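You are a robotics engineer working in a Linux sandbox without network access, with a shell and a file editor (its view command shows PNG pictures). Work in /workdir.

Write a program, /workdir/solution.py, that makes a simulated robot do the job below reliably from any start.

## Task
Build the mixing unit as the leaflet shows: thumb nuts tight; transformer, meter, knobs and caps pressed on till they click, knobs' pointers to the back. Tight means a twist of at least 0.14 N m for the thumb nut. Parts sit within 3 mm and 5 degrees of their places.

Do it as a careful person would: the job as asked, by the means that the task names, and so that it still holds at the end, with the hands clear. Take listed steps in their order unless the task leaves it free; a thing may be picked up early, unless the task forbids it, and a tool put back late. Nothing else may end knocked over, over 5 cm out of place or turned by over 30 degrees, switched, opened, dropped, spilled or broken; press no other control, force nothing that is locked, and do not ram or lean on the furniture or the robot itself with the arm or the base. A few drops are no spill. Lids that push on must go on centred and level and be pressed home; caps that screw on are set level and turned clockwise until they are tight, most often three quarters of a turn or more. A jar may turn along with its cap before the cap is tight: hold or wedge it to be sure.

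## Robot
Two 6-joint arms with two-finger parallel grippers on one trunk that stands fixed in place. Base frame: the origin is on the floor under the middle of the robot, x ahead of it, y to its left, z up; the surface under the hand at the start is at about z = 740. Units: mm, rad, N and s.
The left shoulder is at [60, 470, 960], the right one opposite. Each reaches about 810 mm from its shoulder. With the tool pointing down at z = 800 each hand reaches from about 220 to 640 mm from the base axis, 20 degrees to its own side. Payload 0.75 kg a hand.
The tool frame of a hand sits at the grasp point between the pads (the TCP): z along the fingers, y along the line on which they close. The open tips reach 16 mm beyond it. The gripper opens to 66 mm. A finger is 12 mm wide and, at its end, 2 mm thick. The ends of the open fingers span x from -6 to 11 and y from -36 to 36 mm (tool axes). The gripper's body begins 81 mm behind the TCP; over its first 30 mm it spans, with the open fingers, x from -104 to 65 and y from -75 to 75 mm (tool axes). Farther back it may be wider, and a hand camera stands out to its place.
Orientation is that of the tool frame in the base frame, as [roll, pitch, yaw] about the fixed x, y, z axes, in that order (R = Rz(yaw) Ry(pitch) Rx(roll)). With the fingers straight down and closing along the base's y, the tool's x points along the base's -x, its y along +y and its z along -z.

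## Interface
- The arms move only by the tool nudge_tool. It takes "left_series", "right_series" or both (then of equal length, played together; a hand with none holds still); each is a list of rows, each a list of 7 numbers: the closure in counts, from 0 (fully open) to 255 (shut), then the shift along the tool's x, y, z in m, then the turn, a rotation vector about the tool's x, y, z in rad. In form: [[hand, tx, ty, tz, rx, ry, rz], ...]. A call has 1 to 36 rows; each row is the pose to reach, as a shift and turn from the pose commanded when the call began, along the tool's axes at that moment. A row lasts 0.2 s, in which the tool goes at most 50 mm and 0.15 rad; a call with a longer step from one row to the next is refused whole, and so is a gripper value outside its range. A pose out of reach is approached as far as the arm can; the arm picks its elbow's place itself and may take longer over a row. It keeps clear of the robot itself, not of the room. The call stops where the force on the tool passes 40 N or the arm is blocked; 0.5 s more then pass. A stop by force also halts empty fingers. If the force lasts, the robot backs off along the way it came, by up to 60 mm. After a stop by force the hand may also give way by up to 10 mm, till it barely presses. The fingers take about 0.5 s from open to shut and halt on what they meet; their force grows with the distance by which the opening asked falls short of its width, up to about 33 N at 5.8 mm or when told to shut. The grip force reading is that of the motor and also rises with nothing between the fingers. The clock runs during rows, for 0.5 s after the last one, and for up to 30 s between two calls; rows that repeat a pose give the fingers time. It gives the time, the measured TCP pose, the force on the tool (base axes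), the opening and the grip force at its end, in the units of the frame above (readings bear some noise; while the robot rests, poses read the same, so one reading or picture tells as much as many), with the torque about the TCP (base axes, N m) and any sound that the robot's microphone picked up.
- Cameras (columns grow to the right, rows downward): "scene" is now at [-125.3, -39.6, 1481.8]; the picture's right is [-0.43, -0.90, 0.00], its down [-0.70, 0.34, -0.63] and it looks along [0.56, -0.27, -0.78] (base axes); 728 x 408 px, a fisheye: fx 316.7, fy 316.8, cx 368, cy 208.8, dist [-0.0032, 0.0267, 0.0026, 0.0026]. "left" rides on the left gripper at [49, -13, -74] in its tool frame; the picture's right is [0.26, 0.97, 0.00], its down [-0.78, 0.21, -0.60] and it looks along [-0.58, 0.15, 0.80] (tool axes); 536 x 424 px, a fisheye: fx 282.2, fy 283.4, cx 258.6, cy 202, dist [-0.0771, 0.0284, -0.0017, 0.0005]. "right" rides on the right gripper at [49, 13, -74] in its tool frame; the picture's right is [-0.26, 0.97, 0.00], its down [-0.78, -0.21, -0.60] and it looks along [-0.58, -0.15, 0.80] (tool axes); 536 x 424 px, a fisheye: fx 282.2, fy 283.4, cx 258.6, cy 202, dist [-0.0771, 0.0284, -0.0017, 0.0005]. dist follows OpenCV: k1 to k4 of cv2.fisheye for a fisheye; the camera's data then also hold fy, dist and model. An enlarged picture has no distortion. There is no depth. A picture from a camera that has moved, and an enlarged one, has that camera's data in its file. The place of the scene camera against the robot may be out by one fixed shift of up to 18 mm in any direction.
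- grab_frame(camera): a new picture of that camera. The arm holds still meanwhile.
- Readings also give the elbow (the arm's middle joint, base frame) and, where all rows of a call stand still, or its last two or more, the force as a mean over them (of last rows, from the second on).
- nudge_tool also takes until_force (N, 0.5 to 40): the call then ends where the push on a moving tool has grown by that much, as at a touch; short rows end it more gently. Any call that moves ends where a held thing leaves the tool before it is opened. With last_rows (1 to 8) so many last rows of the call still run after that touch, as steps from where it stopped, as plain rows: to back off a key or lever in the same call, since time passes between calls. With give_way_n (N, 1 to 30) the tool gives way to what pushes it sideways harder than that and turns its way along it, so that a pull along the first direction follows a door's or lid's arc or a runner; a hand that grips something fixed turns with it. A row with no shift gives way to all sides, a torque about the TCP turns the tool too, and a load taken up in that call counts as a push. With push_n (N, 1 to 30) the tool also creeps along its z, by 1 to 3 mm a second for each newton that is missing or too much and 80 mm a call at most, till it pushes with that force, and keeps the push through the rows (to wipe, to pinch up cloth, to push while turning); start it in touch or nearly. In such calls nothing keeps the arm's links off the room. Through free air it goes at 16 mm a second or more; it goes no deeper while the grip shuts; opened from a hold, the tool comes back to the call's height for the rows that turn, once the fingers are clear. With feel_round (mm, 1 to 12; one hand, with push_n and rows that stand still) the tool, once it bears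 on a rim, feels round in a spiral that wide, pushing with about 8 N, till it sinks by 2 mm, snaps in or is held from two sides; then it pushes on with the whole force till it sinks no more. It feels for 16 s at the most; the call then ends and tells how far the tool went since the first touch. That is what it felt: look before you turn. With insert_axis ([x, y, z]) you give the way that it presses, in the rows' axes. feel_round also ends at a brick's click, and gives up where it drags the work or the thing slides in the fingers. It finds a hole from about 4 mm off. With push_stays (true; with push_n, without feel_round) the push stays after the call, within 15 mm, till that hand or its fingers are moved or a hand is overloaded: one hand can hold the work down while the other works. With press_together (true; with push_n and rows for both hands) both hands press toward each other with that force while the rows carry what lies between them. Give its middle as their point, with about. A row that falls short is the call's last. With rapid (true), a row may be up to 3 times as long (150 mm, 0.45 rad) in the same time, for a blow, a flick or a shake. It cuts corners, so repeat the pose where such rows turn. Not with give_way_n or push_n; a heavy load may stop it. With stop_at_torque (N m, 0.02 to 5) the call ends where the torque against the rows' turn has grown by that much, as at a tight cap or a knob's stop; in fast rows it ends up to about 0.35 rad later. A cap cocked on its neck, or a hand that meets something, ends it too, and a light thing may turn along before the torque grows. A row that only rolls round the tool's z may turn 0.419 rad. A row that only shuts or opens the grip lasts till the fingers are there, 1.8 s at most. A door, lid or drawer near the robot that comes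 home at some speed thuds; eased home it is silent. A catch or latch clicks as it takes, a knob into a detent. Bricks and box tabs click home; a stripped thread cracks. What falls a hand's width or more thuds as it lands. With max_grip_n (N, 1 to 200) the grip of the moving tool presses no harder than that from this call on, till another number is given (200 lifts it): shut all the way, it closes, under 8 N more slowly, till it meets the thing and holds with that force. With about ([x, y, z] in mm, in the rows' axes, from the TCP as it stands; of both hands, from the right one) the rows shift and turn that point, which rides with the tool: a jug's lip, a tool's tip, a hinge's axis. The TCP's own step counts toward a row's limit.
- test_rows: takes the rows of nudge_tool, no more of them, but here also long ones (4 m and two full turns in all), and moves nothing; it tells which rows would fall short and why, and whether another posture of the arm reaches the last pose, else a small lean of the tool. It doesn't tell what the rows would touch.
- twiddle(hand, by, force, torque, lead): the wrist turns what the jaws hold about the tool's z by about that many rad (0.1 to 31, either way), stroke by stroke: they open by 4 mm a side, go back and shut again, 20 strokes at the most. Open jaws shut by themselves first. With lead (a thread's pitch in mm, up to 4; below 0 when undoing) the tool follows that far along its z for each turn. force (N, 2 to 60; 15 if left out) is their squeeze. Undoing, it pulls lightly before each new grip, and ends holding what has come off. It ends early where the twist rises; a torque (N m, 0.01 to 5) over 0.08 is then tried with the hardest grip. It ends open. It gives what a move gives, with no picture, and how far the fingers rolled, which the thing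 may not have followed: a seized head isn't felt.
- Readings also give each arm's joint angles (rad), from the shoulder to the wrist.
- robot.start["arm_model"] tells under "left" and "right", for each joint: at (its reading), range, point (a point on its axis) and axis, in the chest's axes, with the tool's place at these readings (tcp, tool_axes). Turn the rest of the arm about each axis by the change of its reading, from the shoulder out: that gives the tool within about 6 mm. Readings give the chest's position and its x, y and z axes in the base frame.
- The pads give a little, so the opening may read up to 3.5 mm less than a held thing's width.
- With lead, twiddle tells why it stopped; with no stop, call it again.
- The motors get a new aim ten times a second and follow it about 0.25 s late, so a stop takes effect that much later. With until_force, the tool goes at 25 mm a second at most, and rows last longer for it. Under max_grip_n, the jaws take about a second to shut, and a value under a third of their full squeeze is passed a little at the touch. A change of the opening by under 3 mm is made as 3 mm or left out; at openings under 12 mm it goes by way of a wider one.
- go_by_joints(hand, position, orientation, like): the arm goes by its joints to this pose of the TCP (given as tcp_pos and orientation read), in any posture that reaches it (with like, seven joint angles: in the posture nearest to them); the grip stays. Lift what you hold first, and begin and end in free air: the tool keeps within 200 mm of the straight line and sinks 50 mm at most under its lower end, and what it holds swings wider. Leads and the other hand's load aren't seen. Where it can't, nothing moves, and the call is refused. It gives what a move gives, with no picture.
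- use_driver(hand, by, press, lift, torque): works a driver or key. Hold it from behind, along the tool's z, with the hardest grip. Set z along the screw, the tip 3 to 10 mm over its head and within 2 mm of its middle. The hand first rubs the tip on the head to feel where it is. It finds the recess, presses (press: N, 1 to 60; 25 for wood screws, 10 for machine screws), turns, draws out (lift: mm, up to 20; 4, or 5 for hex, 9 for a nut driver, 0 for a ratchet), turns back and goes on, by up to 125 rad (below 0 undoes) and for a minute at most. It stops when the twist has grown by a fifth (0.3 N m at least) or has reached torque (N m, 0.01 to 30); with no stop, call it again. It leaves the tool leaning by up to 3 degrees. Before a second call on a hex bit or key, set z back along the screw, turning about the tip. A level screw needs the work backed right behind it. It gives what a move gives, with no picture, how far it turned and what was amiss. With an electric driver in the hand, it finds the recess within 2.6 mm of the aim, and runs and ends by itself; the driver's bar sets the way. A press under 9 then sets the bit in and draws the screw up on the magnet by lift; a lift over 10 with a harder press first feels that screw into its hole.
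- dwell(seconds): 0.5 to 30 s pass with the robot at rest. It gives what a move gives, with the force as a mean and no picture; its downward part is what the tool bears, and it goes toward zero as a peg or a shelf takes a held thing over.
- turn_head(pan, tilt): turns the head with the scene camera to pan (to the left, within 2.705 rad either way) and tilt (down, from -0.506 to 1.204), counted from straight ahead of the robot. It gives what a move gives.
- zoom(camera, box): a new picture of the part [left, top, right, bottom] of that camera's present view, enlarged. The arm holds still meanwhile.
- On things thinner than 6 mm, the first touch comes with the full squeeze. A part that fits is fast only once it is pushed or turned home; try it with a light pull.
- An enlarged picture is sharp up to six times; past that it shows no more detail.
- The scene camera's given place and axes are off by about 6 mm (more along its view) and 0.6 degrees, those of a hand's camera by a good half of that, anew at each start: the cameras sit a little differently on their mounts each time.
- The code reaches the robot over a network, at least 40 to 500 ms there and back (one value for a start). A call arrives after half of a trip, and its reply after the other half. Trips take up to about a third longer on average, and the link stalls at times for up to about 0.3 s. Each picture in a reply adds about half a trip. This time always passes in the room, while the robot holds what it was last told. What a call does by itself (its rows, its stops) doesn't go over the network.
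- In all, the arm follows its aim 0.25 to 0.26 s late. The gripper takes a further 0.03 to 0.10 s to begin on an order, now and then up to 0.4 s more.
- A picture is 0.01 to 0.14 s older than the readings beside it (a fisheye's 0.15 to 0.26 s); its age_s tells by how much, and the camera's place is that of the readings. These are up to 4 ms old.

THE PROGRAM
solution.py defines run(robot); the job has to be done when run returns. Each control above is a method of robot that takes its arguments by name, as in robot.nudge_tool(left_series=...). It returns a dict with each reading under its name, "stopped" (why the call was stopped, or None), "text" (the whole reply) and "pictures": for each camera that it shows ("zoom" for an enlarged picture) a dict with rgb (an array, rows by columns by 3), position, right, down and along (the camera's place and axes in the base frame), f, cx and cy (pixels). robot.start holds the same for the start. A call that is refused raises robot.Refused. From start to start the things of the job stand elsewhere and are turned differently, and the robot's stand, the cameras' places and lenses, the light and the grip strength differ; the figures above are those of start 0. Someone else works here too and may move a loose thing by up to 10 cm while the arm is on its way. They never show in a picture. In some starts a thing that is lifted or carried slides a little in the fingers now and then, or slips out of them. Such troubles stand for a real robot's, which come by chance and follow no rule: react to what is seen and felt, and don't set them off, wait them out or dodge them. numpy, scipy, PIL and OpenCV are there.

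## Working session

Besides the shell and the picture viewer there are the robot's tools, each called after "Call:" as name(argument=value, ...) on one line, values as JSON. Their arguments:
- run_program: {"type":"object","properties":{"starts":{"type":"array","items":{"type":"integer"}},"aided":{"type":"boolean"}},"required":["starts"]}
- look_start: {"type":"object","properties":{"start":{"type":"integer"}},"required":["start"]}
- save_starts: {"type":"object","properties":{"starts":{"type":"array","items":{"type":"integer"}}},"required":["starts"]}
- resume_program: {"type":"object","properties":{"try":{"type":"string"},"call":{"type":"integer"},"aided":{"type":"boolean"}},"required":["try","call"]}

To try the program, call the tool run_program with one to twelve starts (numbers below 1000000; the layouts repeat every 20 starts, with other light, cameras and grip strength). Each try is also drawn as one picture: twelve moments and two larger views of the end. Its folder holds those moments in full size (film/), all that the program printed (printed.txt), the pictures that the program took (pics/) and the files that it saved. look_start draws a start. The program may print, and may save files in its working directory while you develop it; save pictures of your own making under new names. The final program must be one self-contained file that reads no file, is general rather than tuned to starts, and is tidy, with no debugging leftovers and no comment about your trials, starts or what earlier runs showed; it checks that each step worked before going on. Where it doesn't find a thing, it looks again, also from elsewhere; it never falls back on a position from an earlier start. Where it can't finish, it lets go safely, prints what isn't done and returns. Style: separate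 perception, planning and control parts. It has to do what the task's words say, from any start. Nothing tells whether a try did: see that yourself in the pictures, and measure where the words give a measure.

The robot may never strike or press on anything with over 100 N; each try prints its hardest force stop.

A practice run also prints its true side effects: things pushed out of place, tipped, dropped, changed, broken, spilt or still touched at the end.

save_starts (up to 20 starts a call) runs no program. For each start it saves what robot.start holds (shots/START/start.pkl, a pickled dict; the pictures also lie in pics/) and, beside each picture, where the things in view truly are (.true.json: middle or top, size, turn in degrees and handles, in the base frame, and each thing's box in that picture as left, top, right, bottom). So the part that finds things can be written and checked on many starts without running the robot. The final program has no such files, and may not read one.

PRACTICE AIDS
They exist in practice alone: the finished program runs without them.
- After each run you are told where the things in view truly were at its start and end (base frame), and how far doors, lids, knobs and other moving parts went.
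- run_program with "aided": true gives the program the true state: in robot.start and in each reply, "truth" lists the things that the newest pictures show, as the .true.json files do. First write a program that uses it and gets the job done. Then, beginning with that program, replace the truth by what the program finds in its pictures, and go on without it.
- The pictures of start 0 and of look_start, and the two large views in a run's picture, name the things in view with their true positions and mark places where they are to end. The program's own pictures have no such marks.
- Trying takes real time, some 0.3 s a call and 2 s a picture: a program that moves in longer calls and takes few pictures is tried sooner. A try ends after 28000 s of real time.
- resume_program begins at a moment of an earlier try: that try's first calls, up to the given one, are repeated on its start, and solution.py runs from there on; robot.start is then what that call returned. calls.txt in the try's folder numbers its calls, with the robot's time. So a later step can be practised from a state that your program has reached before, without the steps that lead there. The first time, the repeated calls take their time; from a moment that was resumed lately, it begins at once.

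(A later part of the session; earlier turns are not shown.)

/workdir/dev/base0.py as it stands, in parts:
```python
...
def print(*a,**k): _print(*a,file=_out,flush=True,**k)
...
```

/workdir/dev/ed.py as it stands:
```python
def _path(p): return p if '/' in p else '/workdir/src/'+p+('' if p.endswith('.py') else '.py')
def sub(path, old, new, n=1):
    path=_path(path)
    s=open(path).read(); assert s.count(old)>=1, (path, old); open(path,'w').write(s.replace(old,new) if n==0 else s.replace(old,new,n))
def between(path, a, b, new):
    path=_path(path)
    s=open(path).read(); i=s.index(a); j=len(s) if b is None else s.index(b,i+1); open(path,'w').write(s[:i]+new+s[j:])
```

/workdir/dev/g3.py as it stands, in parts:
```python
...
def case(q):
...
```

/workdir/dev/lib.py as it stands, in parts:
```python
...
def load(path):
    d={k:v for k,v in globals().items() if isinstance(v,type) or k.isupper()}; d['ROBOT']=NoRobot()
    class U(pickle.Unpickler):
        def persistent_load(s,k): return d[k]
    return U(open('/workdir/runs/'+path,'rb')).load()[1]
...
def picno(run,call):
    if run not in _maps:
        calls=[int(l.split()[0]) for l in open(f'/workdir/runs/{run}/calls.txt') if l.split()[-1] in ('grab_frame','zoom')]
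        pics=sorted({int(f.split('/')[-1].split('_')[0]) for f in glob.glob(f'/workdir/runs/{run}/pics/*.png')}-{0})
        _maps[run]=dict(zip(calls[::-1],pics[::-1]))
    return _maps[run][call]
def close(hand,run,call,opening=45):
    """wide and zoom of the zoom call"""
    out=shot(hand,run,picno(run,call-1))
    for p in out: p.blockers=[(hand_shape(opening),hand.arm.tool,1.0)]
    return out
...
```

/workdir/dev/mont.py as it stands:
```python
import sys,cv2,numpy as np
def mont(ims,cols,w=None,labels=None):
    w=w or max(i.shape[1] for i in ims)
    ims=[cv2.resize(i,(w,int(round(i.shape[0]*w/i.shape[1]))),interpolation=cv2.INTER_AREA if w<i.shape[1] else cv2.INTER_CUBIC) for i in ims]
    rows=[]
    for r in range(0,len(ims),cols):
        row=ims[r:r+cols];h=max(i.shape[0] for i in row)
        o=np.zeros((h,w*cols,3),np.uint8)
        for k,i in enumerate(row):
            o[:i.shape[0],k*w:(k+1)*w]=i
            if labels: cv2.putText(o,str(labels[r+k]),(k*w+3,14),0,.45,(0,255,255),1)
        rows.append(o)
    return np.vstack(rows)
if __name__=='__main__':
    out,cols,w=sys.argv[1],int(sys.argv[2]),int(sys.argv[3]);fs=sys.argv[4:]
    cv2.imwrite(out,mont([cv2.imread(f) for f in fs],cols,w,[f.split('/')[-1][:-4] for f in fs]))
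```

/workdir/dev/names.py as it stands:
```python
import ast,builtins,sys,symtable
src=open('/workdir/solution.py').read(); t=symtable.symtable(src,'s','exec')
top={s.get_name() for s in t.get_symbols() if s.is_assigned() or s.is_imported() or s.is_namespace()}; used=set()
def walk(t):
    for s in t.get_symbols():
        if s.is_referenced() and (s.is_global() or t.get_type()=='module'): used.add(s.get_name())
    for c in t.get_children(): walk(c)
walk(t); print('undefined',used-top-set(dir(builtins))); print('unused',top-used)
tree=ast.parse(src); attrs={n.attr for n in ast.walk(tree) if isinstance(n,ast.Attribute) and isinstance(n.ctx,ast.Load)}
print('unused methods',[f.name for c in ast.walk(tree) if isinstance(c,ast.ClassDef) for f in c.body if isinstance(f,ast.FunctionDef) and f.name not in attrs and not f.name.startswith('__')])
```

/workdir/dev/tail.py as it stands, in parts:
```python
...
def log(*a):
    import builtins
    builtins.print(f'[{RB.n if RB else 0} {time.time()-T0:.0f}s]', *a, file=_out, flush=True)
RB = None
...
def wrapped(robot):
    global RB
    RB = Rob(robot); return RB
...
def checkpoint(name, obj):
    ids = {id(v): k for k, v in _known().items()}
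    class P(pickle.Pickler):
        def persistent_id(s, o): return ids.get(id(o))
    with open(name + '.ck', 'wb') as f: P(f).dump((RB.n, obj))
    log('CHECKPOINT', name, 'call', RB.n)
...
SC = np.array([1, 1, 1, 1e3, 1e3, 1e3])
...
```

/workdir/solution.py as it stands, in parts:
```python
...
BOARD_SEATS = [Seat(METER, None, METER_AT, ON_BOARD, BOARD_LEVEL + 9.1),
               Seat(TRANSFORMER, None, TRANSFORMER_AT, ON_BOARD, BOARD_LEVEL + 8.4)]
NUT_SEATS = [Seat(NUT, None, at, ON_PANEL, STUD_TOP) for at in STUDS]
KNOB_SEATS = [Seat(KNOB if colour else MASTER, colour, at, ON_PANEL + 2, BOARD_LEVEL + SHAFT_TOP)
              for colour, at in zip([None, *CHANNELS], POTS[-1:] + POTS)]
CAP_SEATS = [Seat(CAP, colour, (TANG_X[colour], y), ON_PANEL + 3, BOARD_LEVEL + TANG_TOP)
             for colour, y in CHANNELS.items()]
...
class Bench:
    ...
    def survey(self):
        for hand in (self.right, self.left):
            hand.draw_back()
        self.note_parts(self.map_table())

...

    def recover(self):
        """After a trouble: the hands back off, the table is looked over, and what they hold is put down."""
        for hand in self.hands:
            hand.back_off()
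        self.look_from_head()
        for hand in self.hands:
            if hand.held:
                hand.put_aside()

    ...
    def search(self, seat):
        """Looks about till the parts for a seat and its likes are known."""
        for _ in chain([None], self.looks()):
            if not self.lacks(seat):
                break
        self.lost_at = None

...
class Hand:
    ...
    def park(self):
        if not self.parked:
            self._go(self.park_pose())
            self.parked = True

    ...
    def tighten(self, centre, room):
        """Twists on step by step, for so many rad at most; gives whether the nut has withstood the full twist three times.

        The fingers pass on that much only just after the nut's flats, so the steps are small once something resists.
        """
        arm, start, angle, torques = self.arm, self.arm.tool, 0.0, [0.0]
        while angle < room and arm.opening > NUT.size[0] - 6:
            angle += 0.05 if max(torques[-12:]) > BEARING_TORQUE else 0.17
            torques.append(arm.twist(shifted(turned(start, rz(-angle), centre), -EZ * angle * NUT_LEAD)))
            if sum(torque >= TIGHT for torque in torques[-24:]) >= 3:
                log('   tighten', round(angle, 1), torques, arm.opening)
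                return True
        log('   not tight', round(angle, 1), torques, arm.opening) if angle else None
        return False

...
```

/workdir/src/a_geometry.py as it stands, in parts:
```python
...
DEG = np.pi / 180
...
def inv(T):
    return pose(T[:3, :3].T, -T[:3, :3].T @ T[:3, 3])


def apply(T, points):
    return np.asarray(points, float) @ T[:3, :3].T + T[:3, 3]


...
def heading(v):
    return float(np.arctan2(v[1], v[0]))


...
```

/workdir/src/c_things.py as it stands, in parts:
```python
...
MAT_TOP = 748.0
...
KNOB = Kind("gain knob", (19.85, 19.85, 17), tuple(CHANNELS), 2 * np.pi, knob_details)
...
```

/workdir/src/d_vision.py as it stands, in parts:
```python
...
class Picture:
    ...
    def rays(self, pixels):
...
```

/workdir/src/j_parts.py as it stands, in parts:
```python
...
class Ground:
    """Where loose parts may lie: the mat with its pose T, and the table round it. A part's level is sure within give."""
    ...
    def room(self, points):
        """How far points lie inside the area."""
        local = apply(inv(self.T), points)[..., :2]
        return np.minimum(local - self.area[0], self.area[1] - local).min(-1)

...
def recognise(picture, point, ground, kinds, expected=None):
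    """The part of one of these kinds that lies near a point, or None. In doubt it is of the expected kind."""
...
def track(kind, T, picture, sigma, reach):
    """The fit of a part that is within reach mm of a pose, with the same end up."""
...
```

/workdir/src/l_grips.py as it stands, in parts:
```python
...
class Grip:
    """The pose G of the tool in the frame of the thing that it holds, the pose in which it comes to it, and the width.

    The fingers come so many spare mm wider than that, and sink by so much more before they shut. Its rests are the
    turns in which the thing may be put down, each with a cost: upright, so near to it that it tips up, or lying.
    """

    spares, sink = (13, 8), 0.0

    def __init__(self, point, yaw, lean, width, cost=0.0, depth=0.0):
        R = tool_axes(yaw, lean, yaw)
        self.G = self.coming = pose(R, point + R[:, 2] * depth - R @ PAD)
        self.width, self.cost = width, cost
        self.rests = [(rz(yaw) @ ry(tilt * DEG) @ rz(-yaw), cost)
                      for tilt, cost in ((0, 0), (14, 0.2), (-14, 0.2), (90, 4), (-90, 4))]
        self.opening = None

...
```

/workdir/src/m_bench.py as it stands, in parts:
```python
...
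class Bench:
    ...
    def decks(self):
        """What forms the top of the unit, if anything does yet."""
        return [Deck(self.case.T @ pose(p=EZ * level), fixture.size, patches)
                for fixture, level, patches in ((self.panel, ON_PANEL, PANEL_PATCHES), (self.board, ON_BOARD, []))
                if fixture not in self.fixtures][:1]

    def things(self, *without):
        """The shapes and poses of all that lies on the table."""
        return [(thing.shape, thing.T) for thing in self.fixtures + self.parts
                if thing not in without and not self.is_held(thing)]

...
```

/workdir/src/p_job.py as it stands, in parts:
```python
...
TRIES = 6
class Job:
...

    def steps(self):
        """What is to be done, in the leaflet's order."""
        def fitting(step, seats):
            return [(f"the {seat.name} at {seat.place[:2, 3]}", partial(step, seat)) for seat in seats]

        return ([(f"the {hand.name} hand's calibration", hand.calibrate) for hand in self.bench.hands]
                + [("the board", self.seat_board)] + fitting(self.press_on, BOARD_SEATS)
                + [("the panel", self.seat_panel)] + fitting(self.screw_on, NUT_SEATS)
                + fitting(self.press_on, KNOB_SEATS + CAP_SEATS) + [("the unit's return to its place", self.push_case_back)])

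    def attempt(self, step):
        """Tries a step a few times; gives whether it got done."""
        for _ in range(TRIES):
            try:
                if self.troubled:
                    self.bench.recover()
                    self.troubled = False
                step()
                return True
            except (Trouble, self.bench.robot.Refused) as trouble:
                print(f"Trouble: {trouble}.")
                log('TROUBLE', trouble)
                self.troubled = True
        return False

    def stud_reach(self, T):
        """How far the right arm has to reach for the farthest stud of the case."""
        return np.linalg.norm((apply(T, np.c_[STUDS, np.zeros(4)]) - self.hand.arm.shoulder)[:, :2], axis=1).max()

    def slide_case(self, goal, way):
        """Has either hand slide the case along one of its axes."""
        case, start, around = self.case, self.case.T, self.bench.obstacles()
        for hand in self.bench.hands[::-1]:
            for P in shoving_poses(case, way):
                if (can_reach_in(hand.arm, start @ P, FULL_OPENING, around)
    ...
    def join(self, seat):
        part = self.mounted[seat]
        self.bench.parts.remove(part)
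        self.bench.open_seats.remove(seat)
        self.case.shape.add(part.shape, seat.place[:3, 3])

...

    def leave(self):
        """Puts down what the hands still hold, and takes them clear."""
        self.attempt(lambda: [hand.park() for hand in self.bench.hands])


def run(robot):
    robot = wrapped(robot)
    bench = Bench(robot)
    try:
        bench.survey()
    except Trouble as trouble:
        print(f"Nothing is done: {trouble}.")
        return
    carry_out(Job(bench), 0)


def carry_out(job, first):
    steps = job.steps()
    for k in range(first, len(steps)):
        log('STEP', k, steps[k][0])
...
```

View /tmp/r79.png

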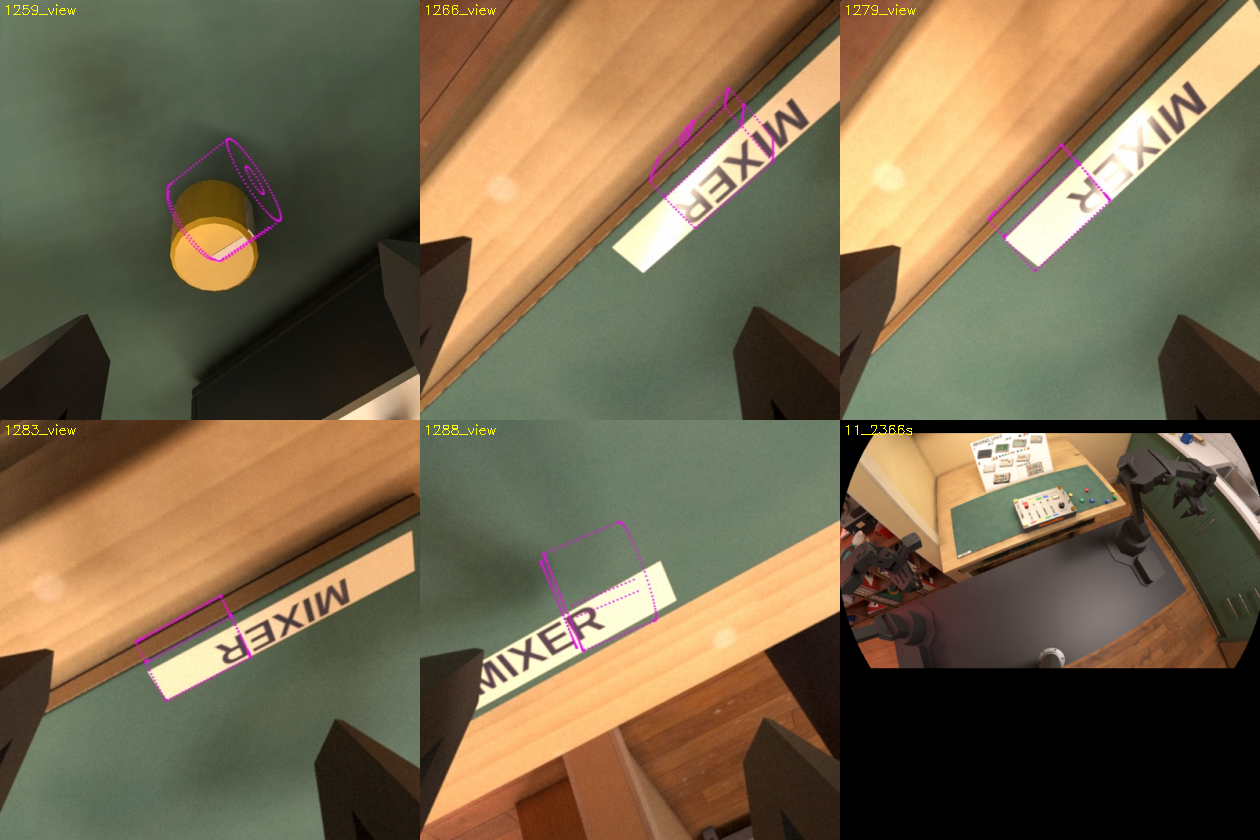

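```bash
cd /workdir; sed -n '/^class Deck/,/^def fit_gripped/p' src/j_parts.py; cat > dev/r27.py <<'EOF'
exec(open('/workdir/dev/lib.py').read())
job = load('045_start245/s11.ck'); bench = job.bench; hand = bench.right
knob = [p for p in bench.parts if p.name=='yellow gain knob'][0]
wide, zoom = close(hand,'045_start245',1259,50)
print(knob.centre, bench.case.T[:3,3], heading(bench.case.T[:3,0]), bench.decks[0].room(knob.centre), zoom.camera[:3,3])
for bl in (False, True):
    if bl: zoom.blockers = zoom.blockers + [(shape, T, -0.3) for shape, T in bench.things(*bench.parts)]
    p = recognise(zoom, knob.centre, Ground(bench.mat), bench.kinds, KNOB)
    print(bl, p.name, p.score, p.merit, p.centre, p.tilt/DEG)
    f = track(KNOB, knob.T, zoom, [4, 4, 0.8, 0.02, 0.02, 0.2], 7); print(f.score, f.count, f.T[:3,3])
EOF
python3 dev/r27.py
```

```text
class Deck(Ground):
    """The board or the panel in the case, with its slots and labels. A part that has fallen on it may lean any way."""

    area, give = ((-92.0, -132.0), (92.0, 132.0)), 4.0

    def __init__(self, T, size, patches):
        super().__init__(T)
        self.size, self.patches = size, patches

    def level(self, points):
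        return self.T[2, 3]

    def tipping_axes(self, point):
        return [rz(towards) @ EX for towards in np.arange(6) * np.pi / 3]

    def spots_in(self, picture, cell=1.5):
        """Places that are much darker than the deck or of another tint, though nothing is known to be there."""
        xs, ys = (np.arange(3 - side / 2, side / 2 - 3, cell) for side in self.size)
        local, eye = grid(xs, ys, [0]), picture.camera[:3, 3]
        plan = apply(self.T, local)
        to_eye = (eye - plan) / (eye - plan)[:, 2:]
        bare = picture.sees(plan + 1.5 * to_eye)
        for x, y, length, width in self.patches:
            bare &= (np.abs(local[:, :2] - (x, y)) > (length / 2 + 1.5, width / 2 + 1.5)).any(1)
        if bare.sum() < 300:
            return []
        view = picture.sample(picture.project(plan))
        light = view.sum(1)
        tints = view / (light[:, None] + 30)
        odd = (np.linalg.norm(tints - np.median(tints[bare], 0), axis=1) > 0.12) | (light < 0.35 * np.median(light[bare]))
        odd, bare = (cv2.GaussianBlur(np.float32(cells).reshape(len(ys), -1), (0, 0), 5 / cell) for cells in (odd & bare, bare))
        return peaks_of(odd / (bare + 0.2), 0.42, (plan + 8 * to_eye).reshape(len(ys), -1, 3))


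def peaks_of(values, least, points):
    """The points of a plan at which its values peak, the highest first."""
    peaks = (values == cv2.dilate(values, np.ones((9, 9)))) & (values > least)
    return points[peaks][np.argsort(-values[peaks])]


def settled(kind, T, eye, ground):
    """The pose, slid along the line of sight, at which a part rests on the ground."""
    ray = unit(eye - apply(T, kind.middle))
    for _ in range(2):
        skin = apply(T, kind.skin)
        T = shifted(T, ray * (ground.level(skin) - skin[:, 2]).max() / ray[2])
    return T


def resting_turns(kind, ground, point):
    """The turns in which a part may rest at a point: level, or slanting from what it leans on."""
    level = [rz(yaw) @ R for R in kind.resting_turns()
             for yaw in np.arange(0, np.pi, 12 * DEG)[:1 if kind.is_round and abs(R[2, 2]) > 0.5 else None]]
    return level + [rot(axis * slant * DEG) @ R for axis in ground.tipping_axes(point) for slant in (18, 38) for R in level]


def colour_at(picture, kind, T):
    """The name of the colour that a part shows on its upper side."""
    top = np.r_[apply(T, kind.middle)[:2], apply(T, kind.skin)[:, 2].max() - 1]
    spots = top + grid(*[np.linspace(-5, 5, 7)] * 2, [0])
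    rgb = np.median(picture.sample(picture.project(spots)), 0)
    hue = cv2.cvtColor(rgb[None, None], cv2.COLOR_RGB2HSV)[0, 0, 0]
    name = next(name for name, (low, high) in HUES.items() if (hue - low) % 360 < high - low)
    richness = np.ptp(rgb) / (rgb.max() + 1)
    if richness < 0.28:
        return "black" if rgb.max() < 190 else "yellow"
    return "black" if richness < 0.52 and rgb.max() < 150 and name in ("red", "orange") else name


def mark_evidence(shape, poses, picture):
    """For each pose, how many of the shape's marks show, less those that should show and do not."""
    light, dark, facing = (np.array([shape.marks[:, i] @ T[:3, :3].T + T[:3, 3] * (i < 2) for T in poses])
                           for i in range(3))
    squareness = np.clip(5 * (unit(picture.camera[:3, 3] - light) * facing).sum(2) - 0.7, 0, 1)
    squareness *= picture.sees(light.reshape(-1, 3)).reshape(squareness.shape)
    light, dark = (picture.sample(picture.project(spots)).min(2) for spots in (light, dark))
    contrast = (light - dark) / (light + dark + 20)
    return 3 * (squareness * (np.clip(contrast / 0.1 - 1, -1, 1) + 0.2 * contrast)).sum(1)


def evidence(shape, T, picture):
    """The length in mm of the shape's edges that a picture shows, less a share of those that it lacks."""
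    outline = Outline(shape, T, picture)
    if not len(outline.index):
        return 0.0
    outline.find_edges(3)
    found = outline.misfit(T, 3.0)[1]
    worth = (1 - CHANCE) * found * np.maximum(outline.weights, 1) - CHANCE * (1 - found) * outline.weights
    return worth @ outline.lengths + mark_evidence(shape, [T], picture)[0]


def possible_tops(kind, T, picture):
    """For each face that may be the top: the spin that suits the marks best, and by what margin."""
    ends = []
    for turns in kind.turns:
        merits = mark_evidence(kind.shape, T @ turns, picture)
        best = turns[merits.argmax()]
        others = turns[:, :3, 0] @ best[:3, 0] < 0.85
        ends.append((T @ best, merits.max() - merits[others].max(initial=-99)))
    return ends


def rough_poses(kind, view, point, ground, reach):
    """The poses near a point at which the plain body of a part lies best on edges."""
    steps = np.linspace(-reach, reach, 23) * view.scale
    shifts = grid(steps, steps)
    found = []
    for R in resting_turns(kind, ground, point):
        T = settled(kind, pose(R, point - R @ kind.middle), view.camera[:3, 3], ground)
        outline = Outline(kind.plain, T, view)
        if len(outline.index) > 10:
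            scores = outline.shift_scores(shifts)
            aside = turn_onto(view.rays(view.centre), view.rays(view.centre + shifts[scores.argmax()]))
            found.append((scores.max(), turned(T, aside, view.camera[:3, 3])))
    return [T for _, T in sorted(found, key=lambda item: -item[0])[:12] if colour_at(view, kind, T) in kind.colours]


def refined(kind, T, view, ground, shape):
    T = settled(kind, T, view.camera[:3, 3], ground)
    lean = 0.004 if abs(T[2, 2]) > 0.9995 else 0.1
    return fit_edges(shape, T, [view], [3, 3, ground.give, lean, lean, 0.2], (6, 4, 3), apply(T, kind.middle))


def as_part(kind, T, view, ground):
    """The part whose plain body lies at T, the right way round."""
    parts = []
    for start, spin_margin in possible_tops(kind, T, view):
        fit = refined(kind, start, view, ground, kind.shape)
        parts.append(Part(kind, colour_at(view, kind, fit.T), fit.T, fit.score, evidence(kind.shape, fit.T, view)))
        parts[-1].spin_margin = spin_margin
        parts[-1].merit -= 12 * (fit.T[2, 2] < -0.6)
    other, part = sorted(parts, key=lambda part: part.merit)[-2:]
    part.end_margin = part.merit - other.merit
    return part


def recognise(picture, point, ground, kinds, expected=None):
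    """The part of one of these kinds that lies near a point, or None. In doubt it is of the expected kind."""
    view = Cutout(picture, point, 92, 3.0)
    bodies = []
    for kind in kinds:
        for T in distinct(rough_poses(kind, view, point, ground, 0.5 * kind.size.max() - 1), 4, 4, 0.45):
            T = refined(kind, T, view, ground, kind.plain).T
            bodies.append((evidence(kind.plain, T, view) + 12 * (kind is expected), kind, T))
    bodies.sort(key=lambda body: -body[0])
    parts = []
    for kind in kinds:
        keep, spare = (3, 55) if kind is METER else (2, 25)
        poses = [T for merit, other, T in bodies if other is kind and merit > bodies[0][0] - spare]
        parts += [as_part(kind, T, view, ground) for T in distinct(poses, keep, 2, 0.2)]
    return max((part for part in parts if part.colour in part.kind.colours and ground.room(part.centre) > 5),
               key=lambda part: part.merit + 12 * (part.kind is expected), default=None)


def nearest_turn(period, T, like):
    """Of the poses in which a part looks as it does at T, the one that is turned most like another."""
    if not period:
        return pose(turn_onto(like[:3, 2], T[:3, 2]) @ like[:3, :3], T[:3, 3])
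    return min((T @ pose(rz(spin)) for spin in np.arange(0, 6.28, period)), key=lambda P: gap(P, like)[1])


def track(kind, T, picture, sigma, reach):
    """The fit of a part that is within reach mm of a pose, with the same end up."""
    middle = apply(T, kind.middle)
    view = Cutout(picture, middle, 2 * reach + 1.6 * kind.size.max(), 4.5)
    rolls = (0.0,) if kind.is_round else (0.0, 0.2, -0.2)
    found = locate(kind.plain, T, [view], sigma, reach * view.scale, rolls, middle).T
    if kind.period == 2 * np.pi:
        turns = found @ kind.turns[0]
        merits = mark_evidence(kind.shape, turns, view)
        found = turns[merits.argmax()] if merits.max() > max(merits[0] + 3, 8) else found
    prior = pose(found[:3, :3], middle - found[:3, :3] @ kind.middle)
    return fit_edges(kind.shape, found, [view], sigma, (6, 4, 3), middle, prior)


def fit_gripped(part, hold, picture):
[ 442.75 -395.58  756.59] [ 403.93 -231.16  748.  ] -0.02099804344495675 -31.56227674311606 [ 388.77 -449.6   873.15]Traceback (most recent call last):
  File "/workdir/dev/r27.py", line 9, in <module>
    print(bl, p.name, p.score, p.merit, p.centre, p.tilt/DEG)
              ^^^^^^
AttributeError: 'NoneType' object has no attribute 'name'
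```

```bash
cd /workdir; grep -n "^HUES" -A1 src/j_parts.py; grep -n "def takes" -A3 src/c_things.py; grep -n "even\b" src/d_vision.py | head; cat > dev/r27.py <<'EOF'
# hue statistics of parts in close-ups
exec(open('/workdir/dev/lib.py').read())
import re
from PIL import Image
rows={}
for run in sorted(os.path.basename(d) for d in glob.glob('/workdir/runs/04[235]_start*')):
    for l in open(f'/workdir/runs/{run}/out.txt'):
        m=re.match(r"\[(\d+) \d+s\]\s+view (\w+) \('([\w ]+)', ([\d.]+), (-?\d+), .*\), (\d+), ",l)
        if m and (float(m[4])>0.8 and int(m[6])<5 and int(m[5])>55 or (run,m[1])==('045_start245','1259')):
            f=f'/workdir/runs/{run}/pics/{picno(run,int(m[1])):03d}_zoom.png'
            if not os.path.exists(f): continue
            im=np.asarray(Image.open(f).convert('RGB')).astype(np.float32); h,w=im.shape[:2]
            rgb=np.median(im[h//2+5:h//2+45,w//2-20:w//2+20].reshape(-1,3),0)
            rows.setdefault(m[3],[]).append((round(float(cv2.cvtColor(rgb[None,None],cv2.COLOR_RGB2HSV)[0,0,0])),round(float(np.ptp(rgb)/(rgb.max()+1)),2),int(rgb.max()),run[-3:]+m[2][0]))
for k,v in sorted(rows.items()):
    if any(c in k for c in ('yellow','red','nut','trans')): print(k,len(v),np.percentile([(r[0]+90)%360-90 for r in v],[0,5,25,50,75,95,100]), sorted(v)[:3])
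    else: print(k,np.percentile([r[0] for r in v],[0,5,50,95,100]))
EOF
python3 dev/r27.py | cut -c1-220
```

```text
5:HUES = {"red": (-70, 11), "orange": (11, 37), "yellow": (37, 80), "green": (80, 180), "blue": (180, 290)}
6-STEEP = 50 * DEG
229:    def takes(self, part):
230-        return part.kind is self.kind and self.colour in (None, part.colour)
231-
232-    def shape_on(self, unit_shape):
23:        self.even = np.sqrt(self.tone + 10) * 20
24:        slope = np.linalg.norm(self.even[::4, 2::4] - self.even[::4, :-2:4], axis=2) / 2
35:            slope = cv2.filter2D(self.even, -1, kernel / (kernel * across).sum())
blue fader cap [221.   223.   225.   227.95 233.  ]
blue gain knob [220.  220.1 224.  232.5 240. ]
green fader cap [ 84.  95. 128. 134. 136.]
green gain knob [ 95.   117.1  128.5  132.95 135.  ]
master knob [ 15.   16.   22.   33.2 352. ]
meter [22.  23.6 34.  40.  54. ]
red fader cap 20 [2.   2.95 3.   3.5  4.   5.1  7.  ] [(2, 0.78, 143, '242r'), (3, 0.75, 185, '210r'), (3, 0.77, 184, '213r')]
red gain knob 23 [2.  2.1 3.  4.  4.5 5.9 8. ] [(2, 0.66, 144, '242r'), (2, 0.79, 156, '214r'), (3, 0.78, 184, '210r')]
thumb nut 146 [23.   29.   36.   40.5  51.75 60.   60.  ] [(23, 0.82, 156, '237r'), (24, 0.85, 204, '204r'), (24, 0.86, 144, '246r')]
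transformer 30 [15.  20.9 23.  25.  27.  32.  37. ] [(15, 0.76, 169, '214r'), (20, 0.72, 87, '235l'), (22, 0.69, 153, '213l')]
yellow fader cap 22 [36.   39.   40.25 42.   43.   44.   45.  ] [(36, 0.9, 88, '208r'), (39, 0.83, 175, '213r'), (39, 0.87, 152, '203r')]
yellow gain knob 23 [36.  37.1 41.  42.  43.  43.  43. ] [(36, 0.66, 241, '245r'), (37, 0.73, 155, '235r'), (38, 0.9, 120, '213r')]
```

```bash
cd /workdir; grep -n "^MAT_SIZE\|^TABLE_AREA\|^MAT_TOP" src/*.py; python3 - <<'EOF'
exec(open('/workdir/dev/ed.py').read())
sub('j_parts','''"red": (-70, 11), "orange": (11, 37), "yellow": (37, 80), "green": (80, 180),''','''"red": (-70, 12), "orange": (12, 30), "yellow": (30, 74), "green": (74, 180),''')
sub('j_parts','''rgb.max() < 150 and name in ("red", "orange") else name''','''rgb.max() < 150 and name not in ("green", "blue") else name''')
sub('j_parts','''    def tipping_axes(self, point):
        side =''','''    def is_printed(self, point):
        """Whether a point lies over the mat's label, whose edges may pass for those of a part."""
        return (np.abs(apply(inv(self.T), point)[:2] - MAT_LABEL[:2]) < np.array(MAT_LABEL[2:]) / 2 + 10).all()

    def tipping_axes(self, point):
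        side =''')
sub('j_parts','''        parts[-1].merit -= 12 * (fit.T[2, 2] < -0.6)
''','''        parts[-1].merit -= 12 * (fit.T[2, 2] < -0.6) + 15 * ground.is_printed(parts[-1].centre)
''')
sub('l_grips','((0, 0), (14, 0.2), (-14, 0.2), (90, 4), (-90, 4))]','((0, 0), (14, 0.2), (-14, 0.2), (90, 4), (-90, 4), (180, 8))]')
sub('l_grips','upright, so near to it that it tips up, or lying.','upright, so near to it that it tips up, lying, or on its head.')
EOF
python3 - <<'EOF'
exec(open('/workdir/dev/lib.py').read())
job = load('045_start245/s11.ck'); bench = job.bench; hand = bench.left
wide, zoom = close(hand,'045_start245',1283,50)
for px in [(183*536/420*0.9,0)]: pass
for u in [(148,670-420),(167,700-420),(410,530-420),(414,572-420)]:
    u=np.array(u)*zoom.rgb.shape[1]/420; r=zoom.rays(u); e=zoom.camera[:3,3]; p=e+r*(MAT_TOP-e[2])/r[2]; print(apply(inv(bench.mat),p))
EOF
```

```text
src/c_things.py:7:MAT_TOP = 748.0
src/c_things.py:8:MAT_SIZE = (339.0, 878.5)
src/c_things.py:9:TABLE_AREA = ((-215.0, -482.0), (160.0, 512.0))
[-167.68  363.31    0.  ]
[-155.19  362.97    0.  ]
[-167.7   432.34   -0.  ]
[-154.88  432.61   -0.  ]
```

```bash
cd /workdir; sed -n 1,30p src/a_geometry.py; cat dev/build.py; cat dev/e19.py | head -40; grep -n "GAIN_X" src/*.py | cut -c1-120; grep -n "log(\|snap(\|SC\b\|RB\b" src/*.py | grep -v "^[^:]*:[0-9]*: *\(log\|snap\)(" | cut -c1-160
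```

```text
import copy
import heapq
from collections import namedtuple
from contextlib import suppress
from functools import cached_property, partial, reduce
from itertools import chain, islice

import cv2
import numpy as np
from scipy.spatial import ConvexHull
from scipy.spatial.transform import Rotation

# =====================================================================================
# Geometry. Lengths are in mm, angles in rad, poses are 4 x 4 matrices.
# =====================================================================================

EX, EY, EZ = np.eye(3)
DEG = np.pi / 180


def pose(R=np.eye(3), p=(0, 0, 0)):
    T = np.eye(4)
    T[:3, :3] = R
    T[:3, 3] = p
    return T


def inv(T):
    return pose(T[:3, :3].T, -T[:3, :3].T @ T[:3, 3])

"""build.py [dev tail files...] : concatenates src/*.py (+ tails) into solution.py"""
import glob,sys
parts=[open(f).read().rstrip('\n') for f in sorted(glob.glob('/workdir/src/*.py'))+sys.argv[1:]]
open('/workdir/solution.py','w').write('\n\n\n'.join(parts)+'\n')
# drop tests, chosen by the start number
START = int(os.getcwd().split('start')[-1])
_rng = np.random.default_rng(START)
_dropped = set()
def _drop_parts(kinds):
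    real = Hand.enter_part
    def enter_part(self, seat, place):
        if seat.kind in kinds and seat not in _dropped:
            _dropped.add(seat)
            case = self.bench.case
            T = case.T @ place @ inv(self.hold)
            spot = apply(case.T, (_rng.uniform(-70, 50), _rng.uniform(-95, 95), 0))
            T = shifted(T, np.r_[(spot - apply(T, PAD))[:2], MAT_TOP + _rng.uniform(85, 110) - apply(T, PAD)[2]])
            self.travel(T)
            log('DROP', seat.name, (inv(case.T) @ T)[:3, 3])
            self.arm.open_to(40); self.arm.shut()
            self.check_hold()
        real(self, seat, place)
    Hand.enter_part = enter_part
def _drop_fixtures():
    real = Hand.enter_fixture
    def enter_fixture(self, place, entry, clearance, aside):
        if self.held.name not in _dropped:
            _dropped.add(self.held.name)
            T = shifted(self.bench.case.T @ place, (_rng.uniform(-20, 20), _rng.uniform(-70, 70), 0))
            self.carry_to(T)
            log('DROP', self.held.name)
            self.arm.open_to(40); self.glide(shifted(self.arm.tool, EZ * 30)); self.arm.shut()
            self.check_hold()
        real(self, place, entry, clearance, aside)
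    Hand.enter_fixture = enter_fixture
def carry_on(job, first):
    steps = job.steps()
    for k in range(first, len(steps)):
        if MODE == 'A' and k in (7, 8, 9):
            continue
        log('STEP', k, steps[k][0])
        if not job.attempt(steps[k][1]):
            log('FAILED', k)
            checkpoint(f'f{k}', job)
src/c_things.py:11:GAIN_X = 22.0
src/c_things.py:19:POTS = [(GAIN_X, y) for y in CHANNELS.values()] + [MASTER_AT]
```

```bash
cd /workdir; python3 - <<'EOF'
exec(open('/workdir/dev/ed.py').read())
sub('c_things','MAT_SIZE = (339.0, 878.5)\n','MAT_SIZE, MAT_LABEL = (339.0, 878.5), (-161.4, 398.0, 12.8, 69.5)\n')
sub('a_geometry','from collections import namedtuple','from collections import Counter, namedtuple')
between('p_job','    def steps(self):','    def stud_reach','''    def steps(self):
        """What is to be done, in the leaflet's order."""
        def fitting(step, seats):
            return [(seat.name, partial(step, seat)) for seat in seats]

        return ([(f"calibration of the {hand.name} hand", hand.calibrate) for hand in self.bench.hands]
                + [("board", self.seat_board)] + fitting(self.press_on, BOARD_SEATS)
                + [("panel", self.seat_panel)] + fitting(self.screw_on, NUT_SEATS)
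                + fitting(self.press_on, KNOB_SEATS + CAP_SEATS) + [("return of the unit to its place", self.push_case_back)])

    def attempt(self, step):
        """Tries a step a few times; gives whether it got done."""
        for _ in range(TRIES):
            try:
                if self.troubled:
                    self.bench.recover()
                    self.troubled = False
                step()
                return True
            except (Trouble, self.bench.robot.Refused, np.linalg.LinAlgError) as trouble:
                print(f"Trouble: {trouble}.")
                log('TROUBLE', trouble)
                self.troubled = True
        return False

    def carry_out(self):
        """Takes the steps till one fails, and then the hands clear; gives the names of those that are not done."""
        steps = self.steps()
        while steps and self.attempt(steps[0][1]):
            steps.pop(0)
        self.attempt(self.bench.clear_hands)
        return [name for name, _ in steps]

''')
between('p_job','''    def leave(self):''',None,'''
def run(robot):
    bench = Bench(robot)
    try:
        bench.survey()
    except Trouble as trouble:
        print(f"Nothing is done: {trouble}.")
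        return
    left = Counter(Job(bench).carry_out())
    if left:
        print("Not done:", ", ".join(f"{name} ({count} times)" if count > 1 else name for name, count in left.items()))
    else:
        print("The mixing unit is built.")
''')
sub('m_bench','''    def recover(self):''','''    def clear_hands(self):
        for hand in self.hands:
            hand.park()

    def recover(self):''')
sub('n_hand',"        log('   not tight', round(angle, 1), torques, arm.opening) if angle else None\n","        log('   not tight', round(angle, 1), torques, arm.opening)\n")
EOF
cat >> dev/tail.py <<'EOF'
def run(robot):
    robot = wrapped(robot)
    bench = Bench(robot)
    try:
        bench.survey()
    except Trouble as trouble:
        print(f"Nothing is done: {trouble}.")
        return
    carry_out(Job(bench), 0)
def carry_out(job, first):
    steps = job.steps()
    for k in range(first, len(steps)):
        log('STEP', k, steps[k][0])
        if not job.attempt(steps[k][1]):
            print(f"Not done: {steps[k][0]} and the {len(steps) - k - 1} steps after it.")
            break
        checkpoint(f's{k}', job)
    job.leave()
    log('END', k)
Job.leave = lambda self: self.attempt(self.bench.clear_hands)
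EOF
cat > dev/final.py <<'EOF'
"""final.py [out] : concatenates src/*.py without the log and snap lines"""
import glob,sys,re,ast
text='\n\n\n'.join(open(f).read().rstrip('\n') for f in sorted(glob.glob('/workdir/src/*.py')))+'\n'
text=''.join(l for l in text.splitlines(True) if not re.match(r'\s*(log|snap)\(',l))
ast.parse(text); assert not re.search(r'\b(log|snap)\(',text.replace('np.log(','')) and not re.search(r'\b(SC|RB)\b',text)
open(sys.argv[1] if len(sys.argv)>1 else '/workdir/solution.py','w').write(text)
EOF
tail -25 src/p_job.py; python3 dev/final.py /tmp/final.py; wc /tmp/final.py; python3 dev/build.py dev/tail.py; python3 dev/names.py; export OMP_NUM_THREADS=1; python3 dev/r26.py 0 0 16 41 42 1033 | cut -c1-150; mkdir -p backup/src_1800; cp src/*.py backup/src_1800/
```

```text
    def screw_on(self, seat):
        self.draw_case_near()
        self.draw_case_near(-EY, FARTHEST_RIGHT)
        free = 0.0 if seat in self.mounted else NUT_FREE_RUN
        self.set_on(seat)
        self.look_at_seat(seat)
        self.hand.screw_down(self.mounted[seat], free)
        if self.look_at_seat(seat, 2.5)[2, 3] > 2.5:
            raise Trouble("the thumb nut has seized before it is down")
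        self.join(seat)


def run(robot):
    bench = Bench(robot)
    try:
        bench.survey()
    except Trouble as trouble:
        print(f"Nothing is done: {trouble}.")
        return
    left = Counter(Job(bench).carry_out())
    if left:
        print("Not done:", ", ".join(f"{name} ({count} times)" if count > 1 else name for name, count in left.items()))
    else:
        print("The mixing unit is built.")
  3018  17859 142391 /tmp/final.py
undefined set()
unused {'run', 'dump', 'traceback', 'io', 'resumed', 'plain', 'GAIN_X', 'truth', 'sys'}
unused methods ['persistent_id', 'persistent_load']
16 236/s9.ck fader cap down [-194.  331.] gap 60 ok ['l8.5', 'l7.1', 'l3.8'] 26
41 225/s6.ck fader cap down [  58. -136.] gap 25 ok ['r8.1', 'r6.8', 'r2.7'] 19
42 204/s3.ck transformer down [-132.   52.] gap 19 ok ['r8.4', 'l7.1', 'r4.4', 'l2.2'] 161
1033 238/s3.ck transformer down [-136.   42.] gap 23 ok ['r8.5', 'r6.9', 'r2.7'] 121
```

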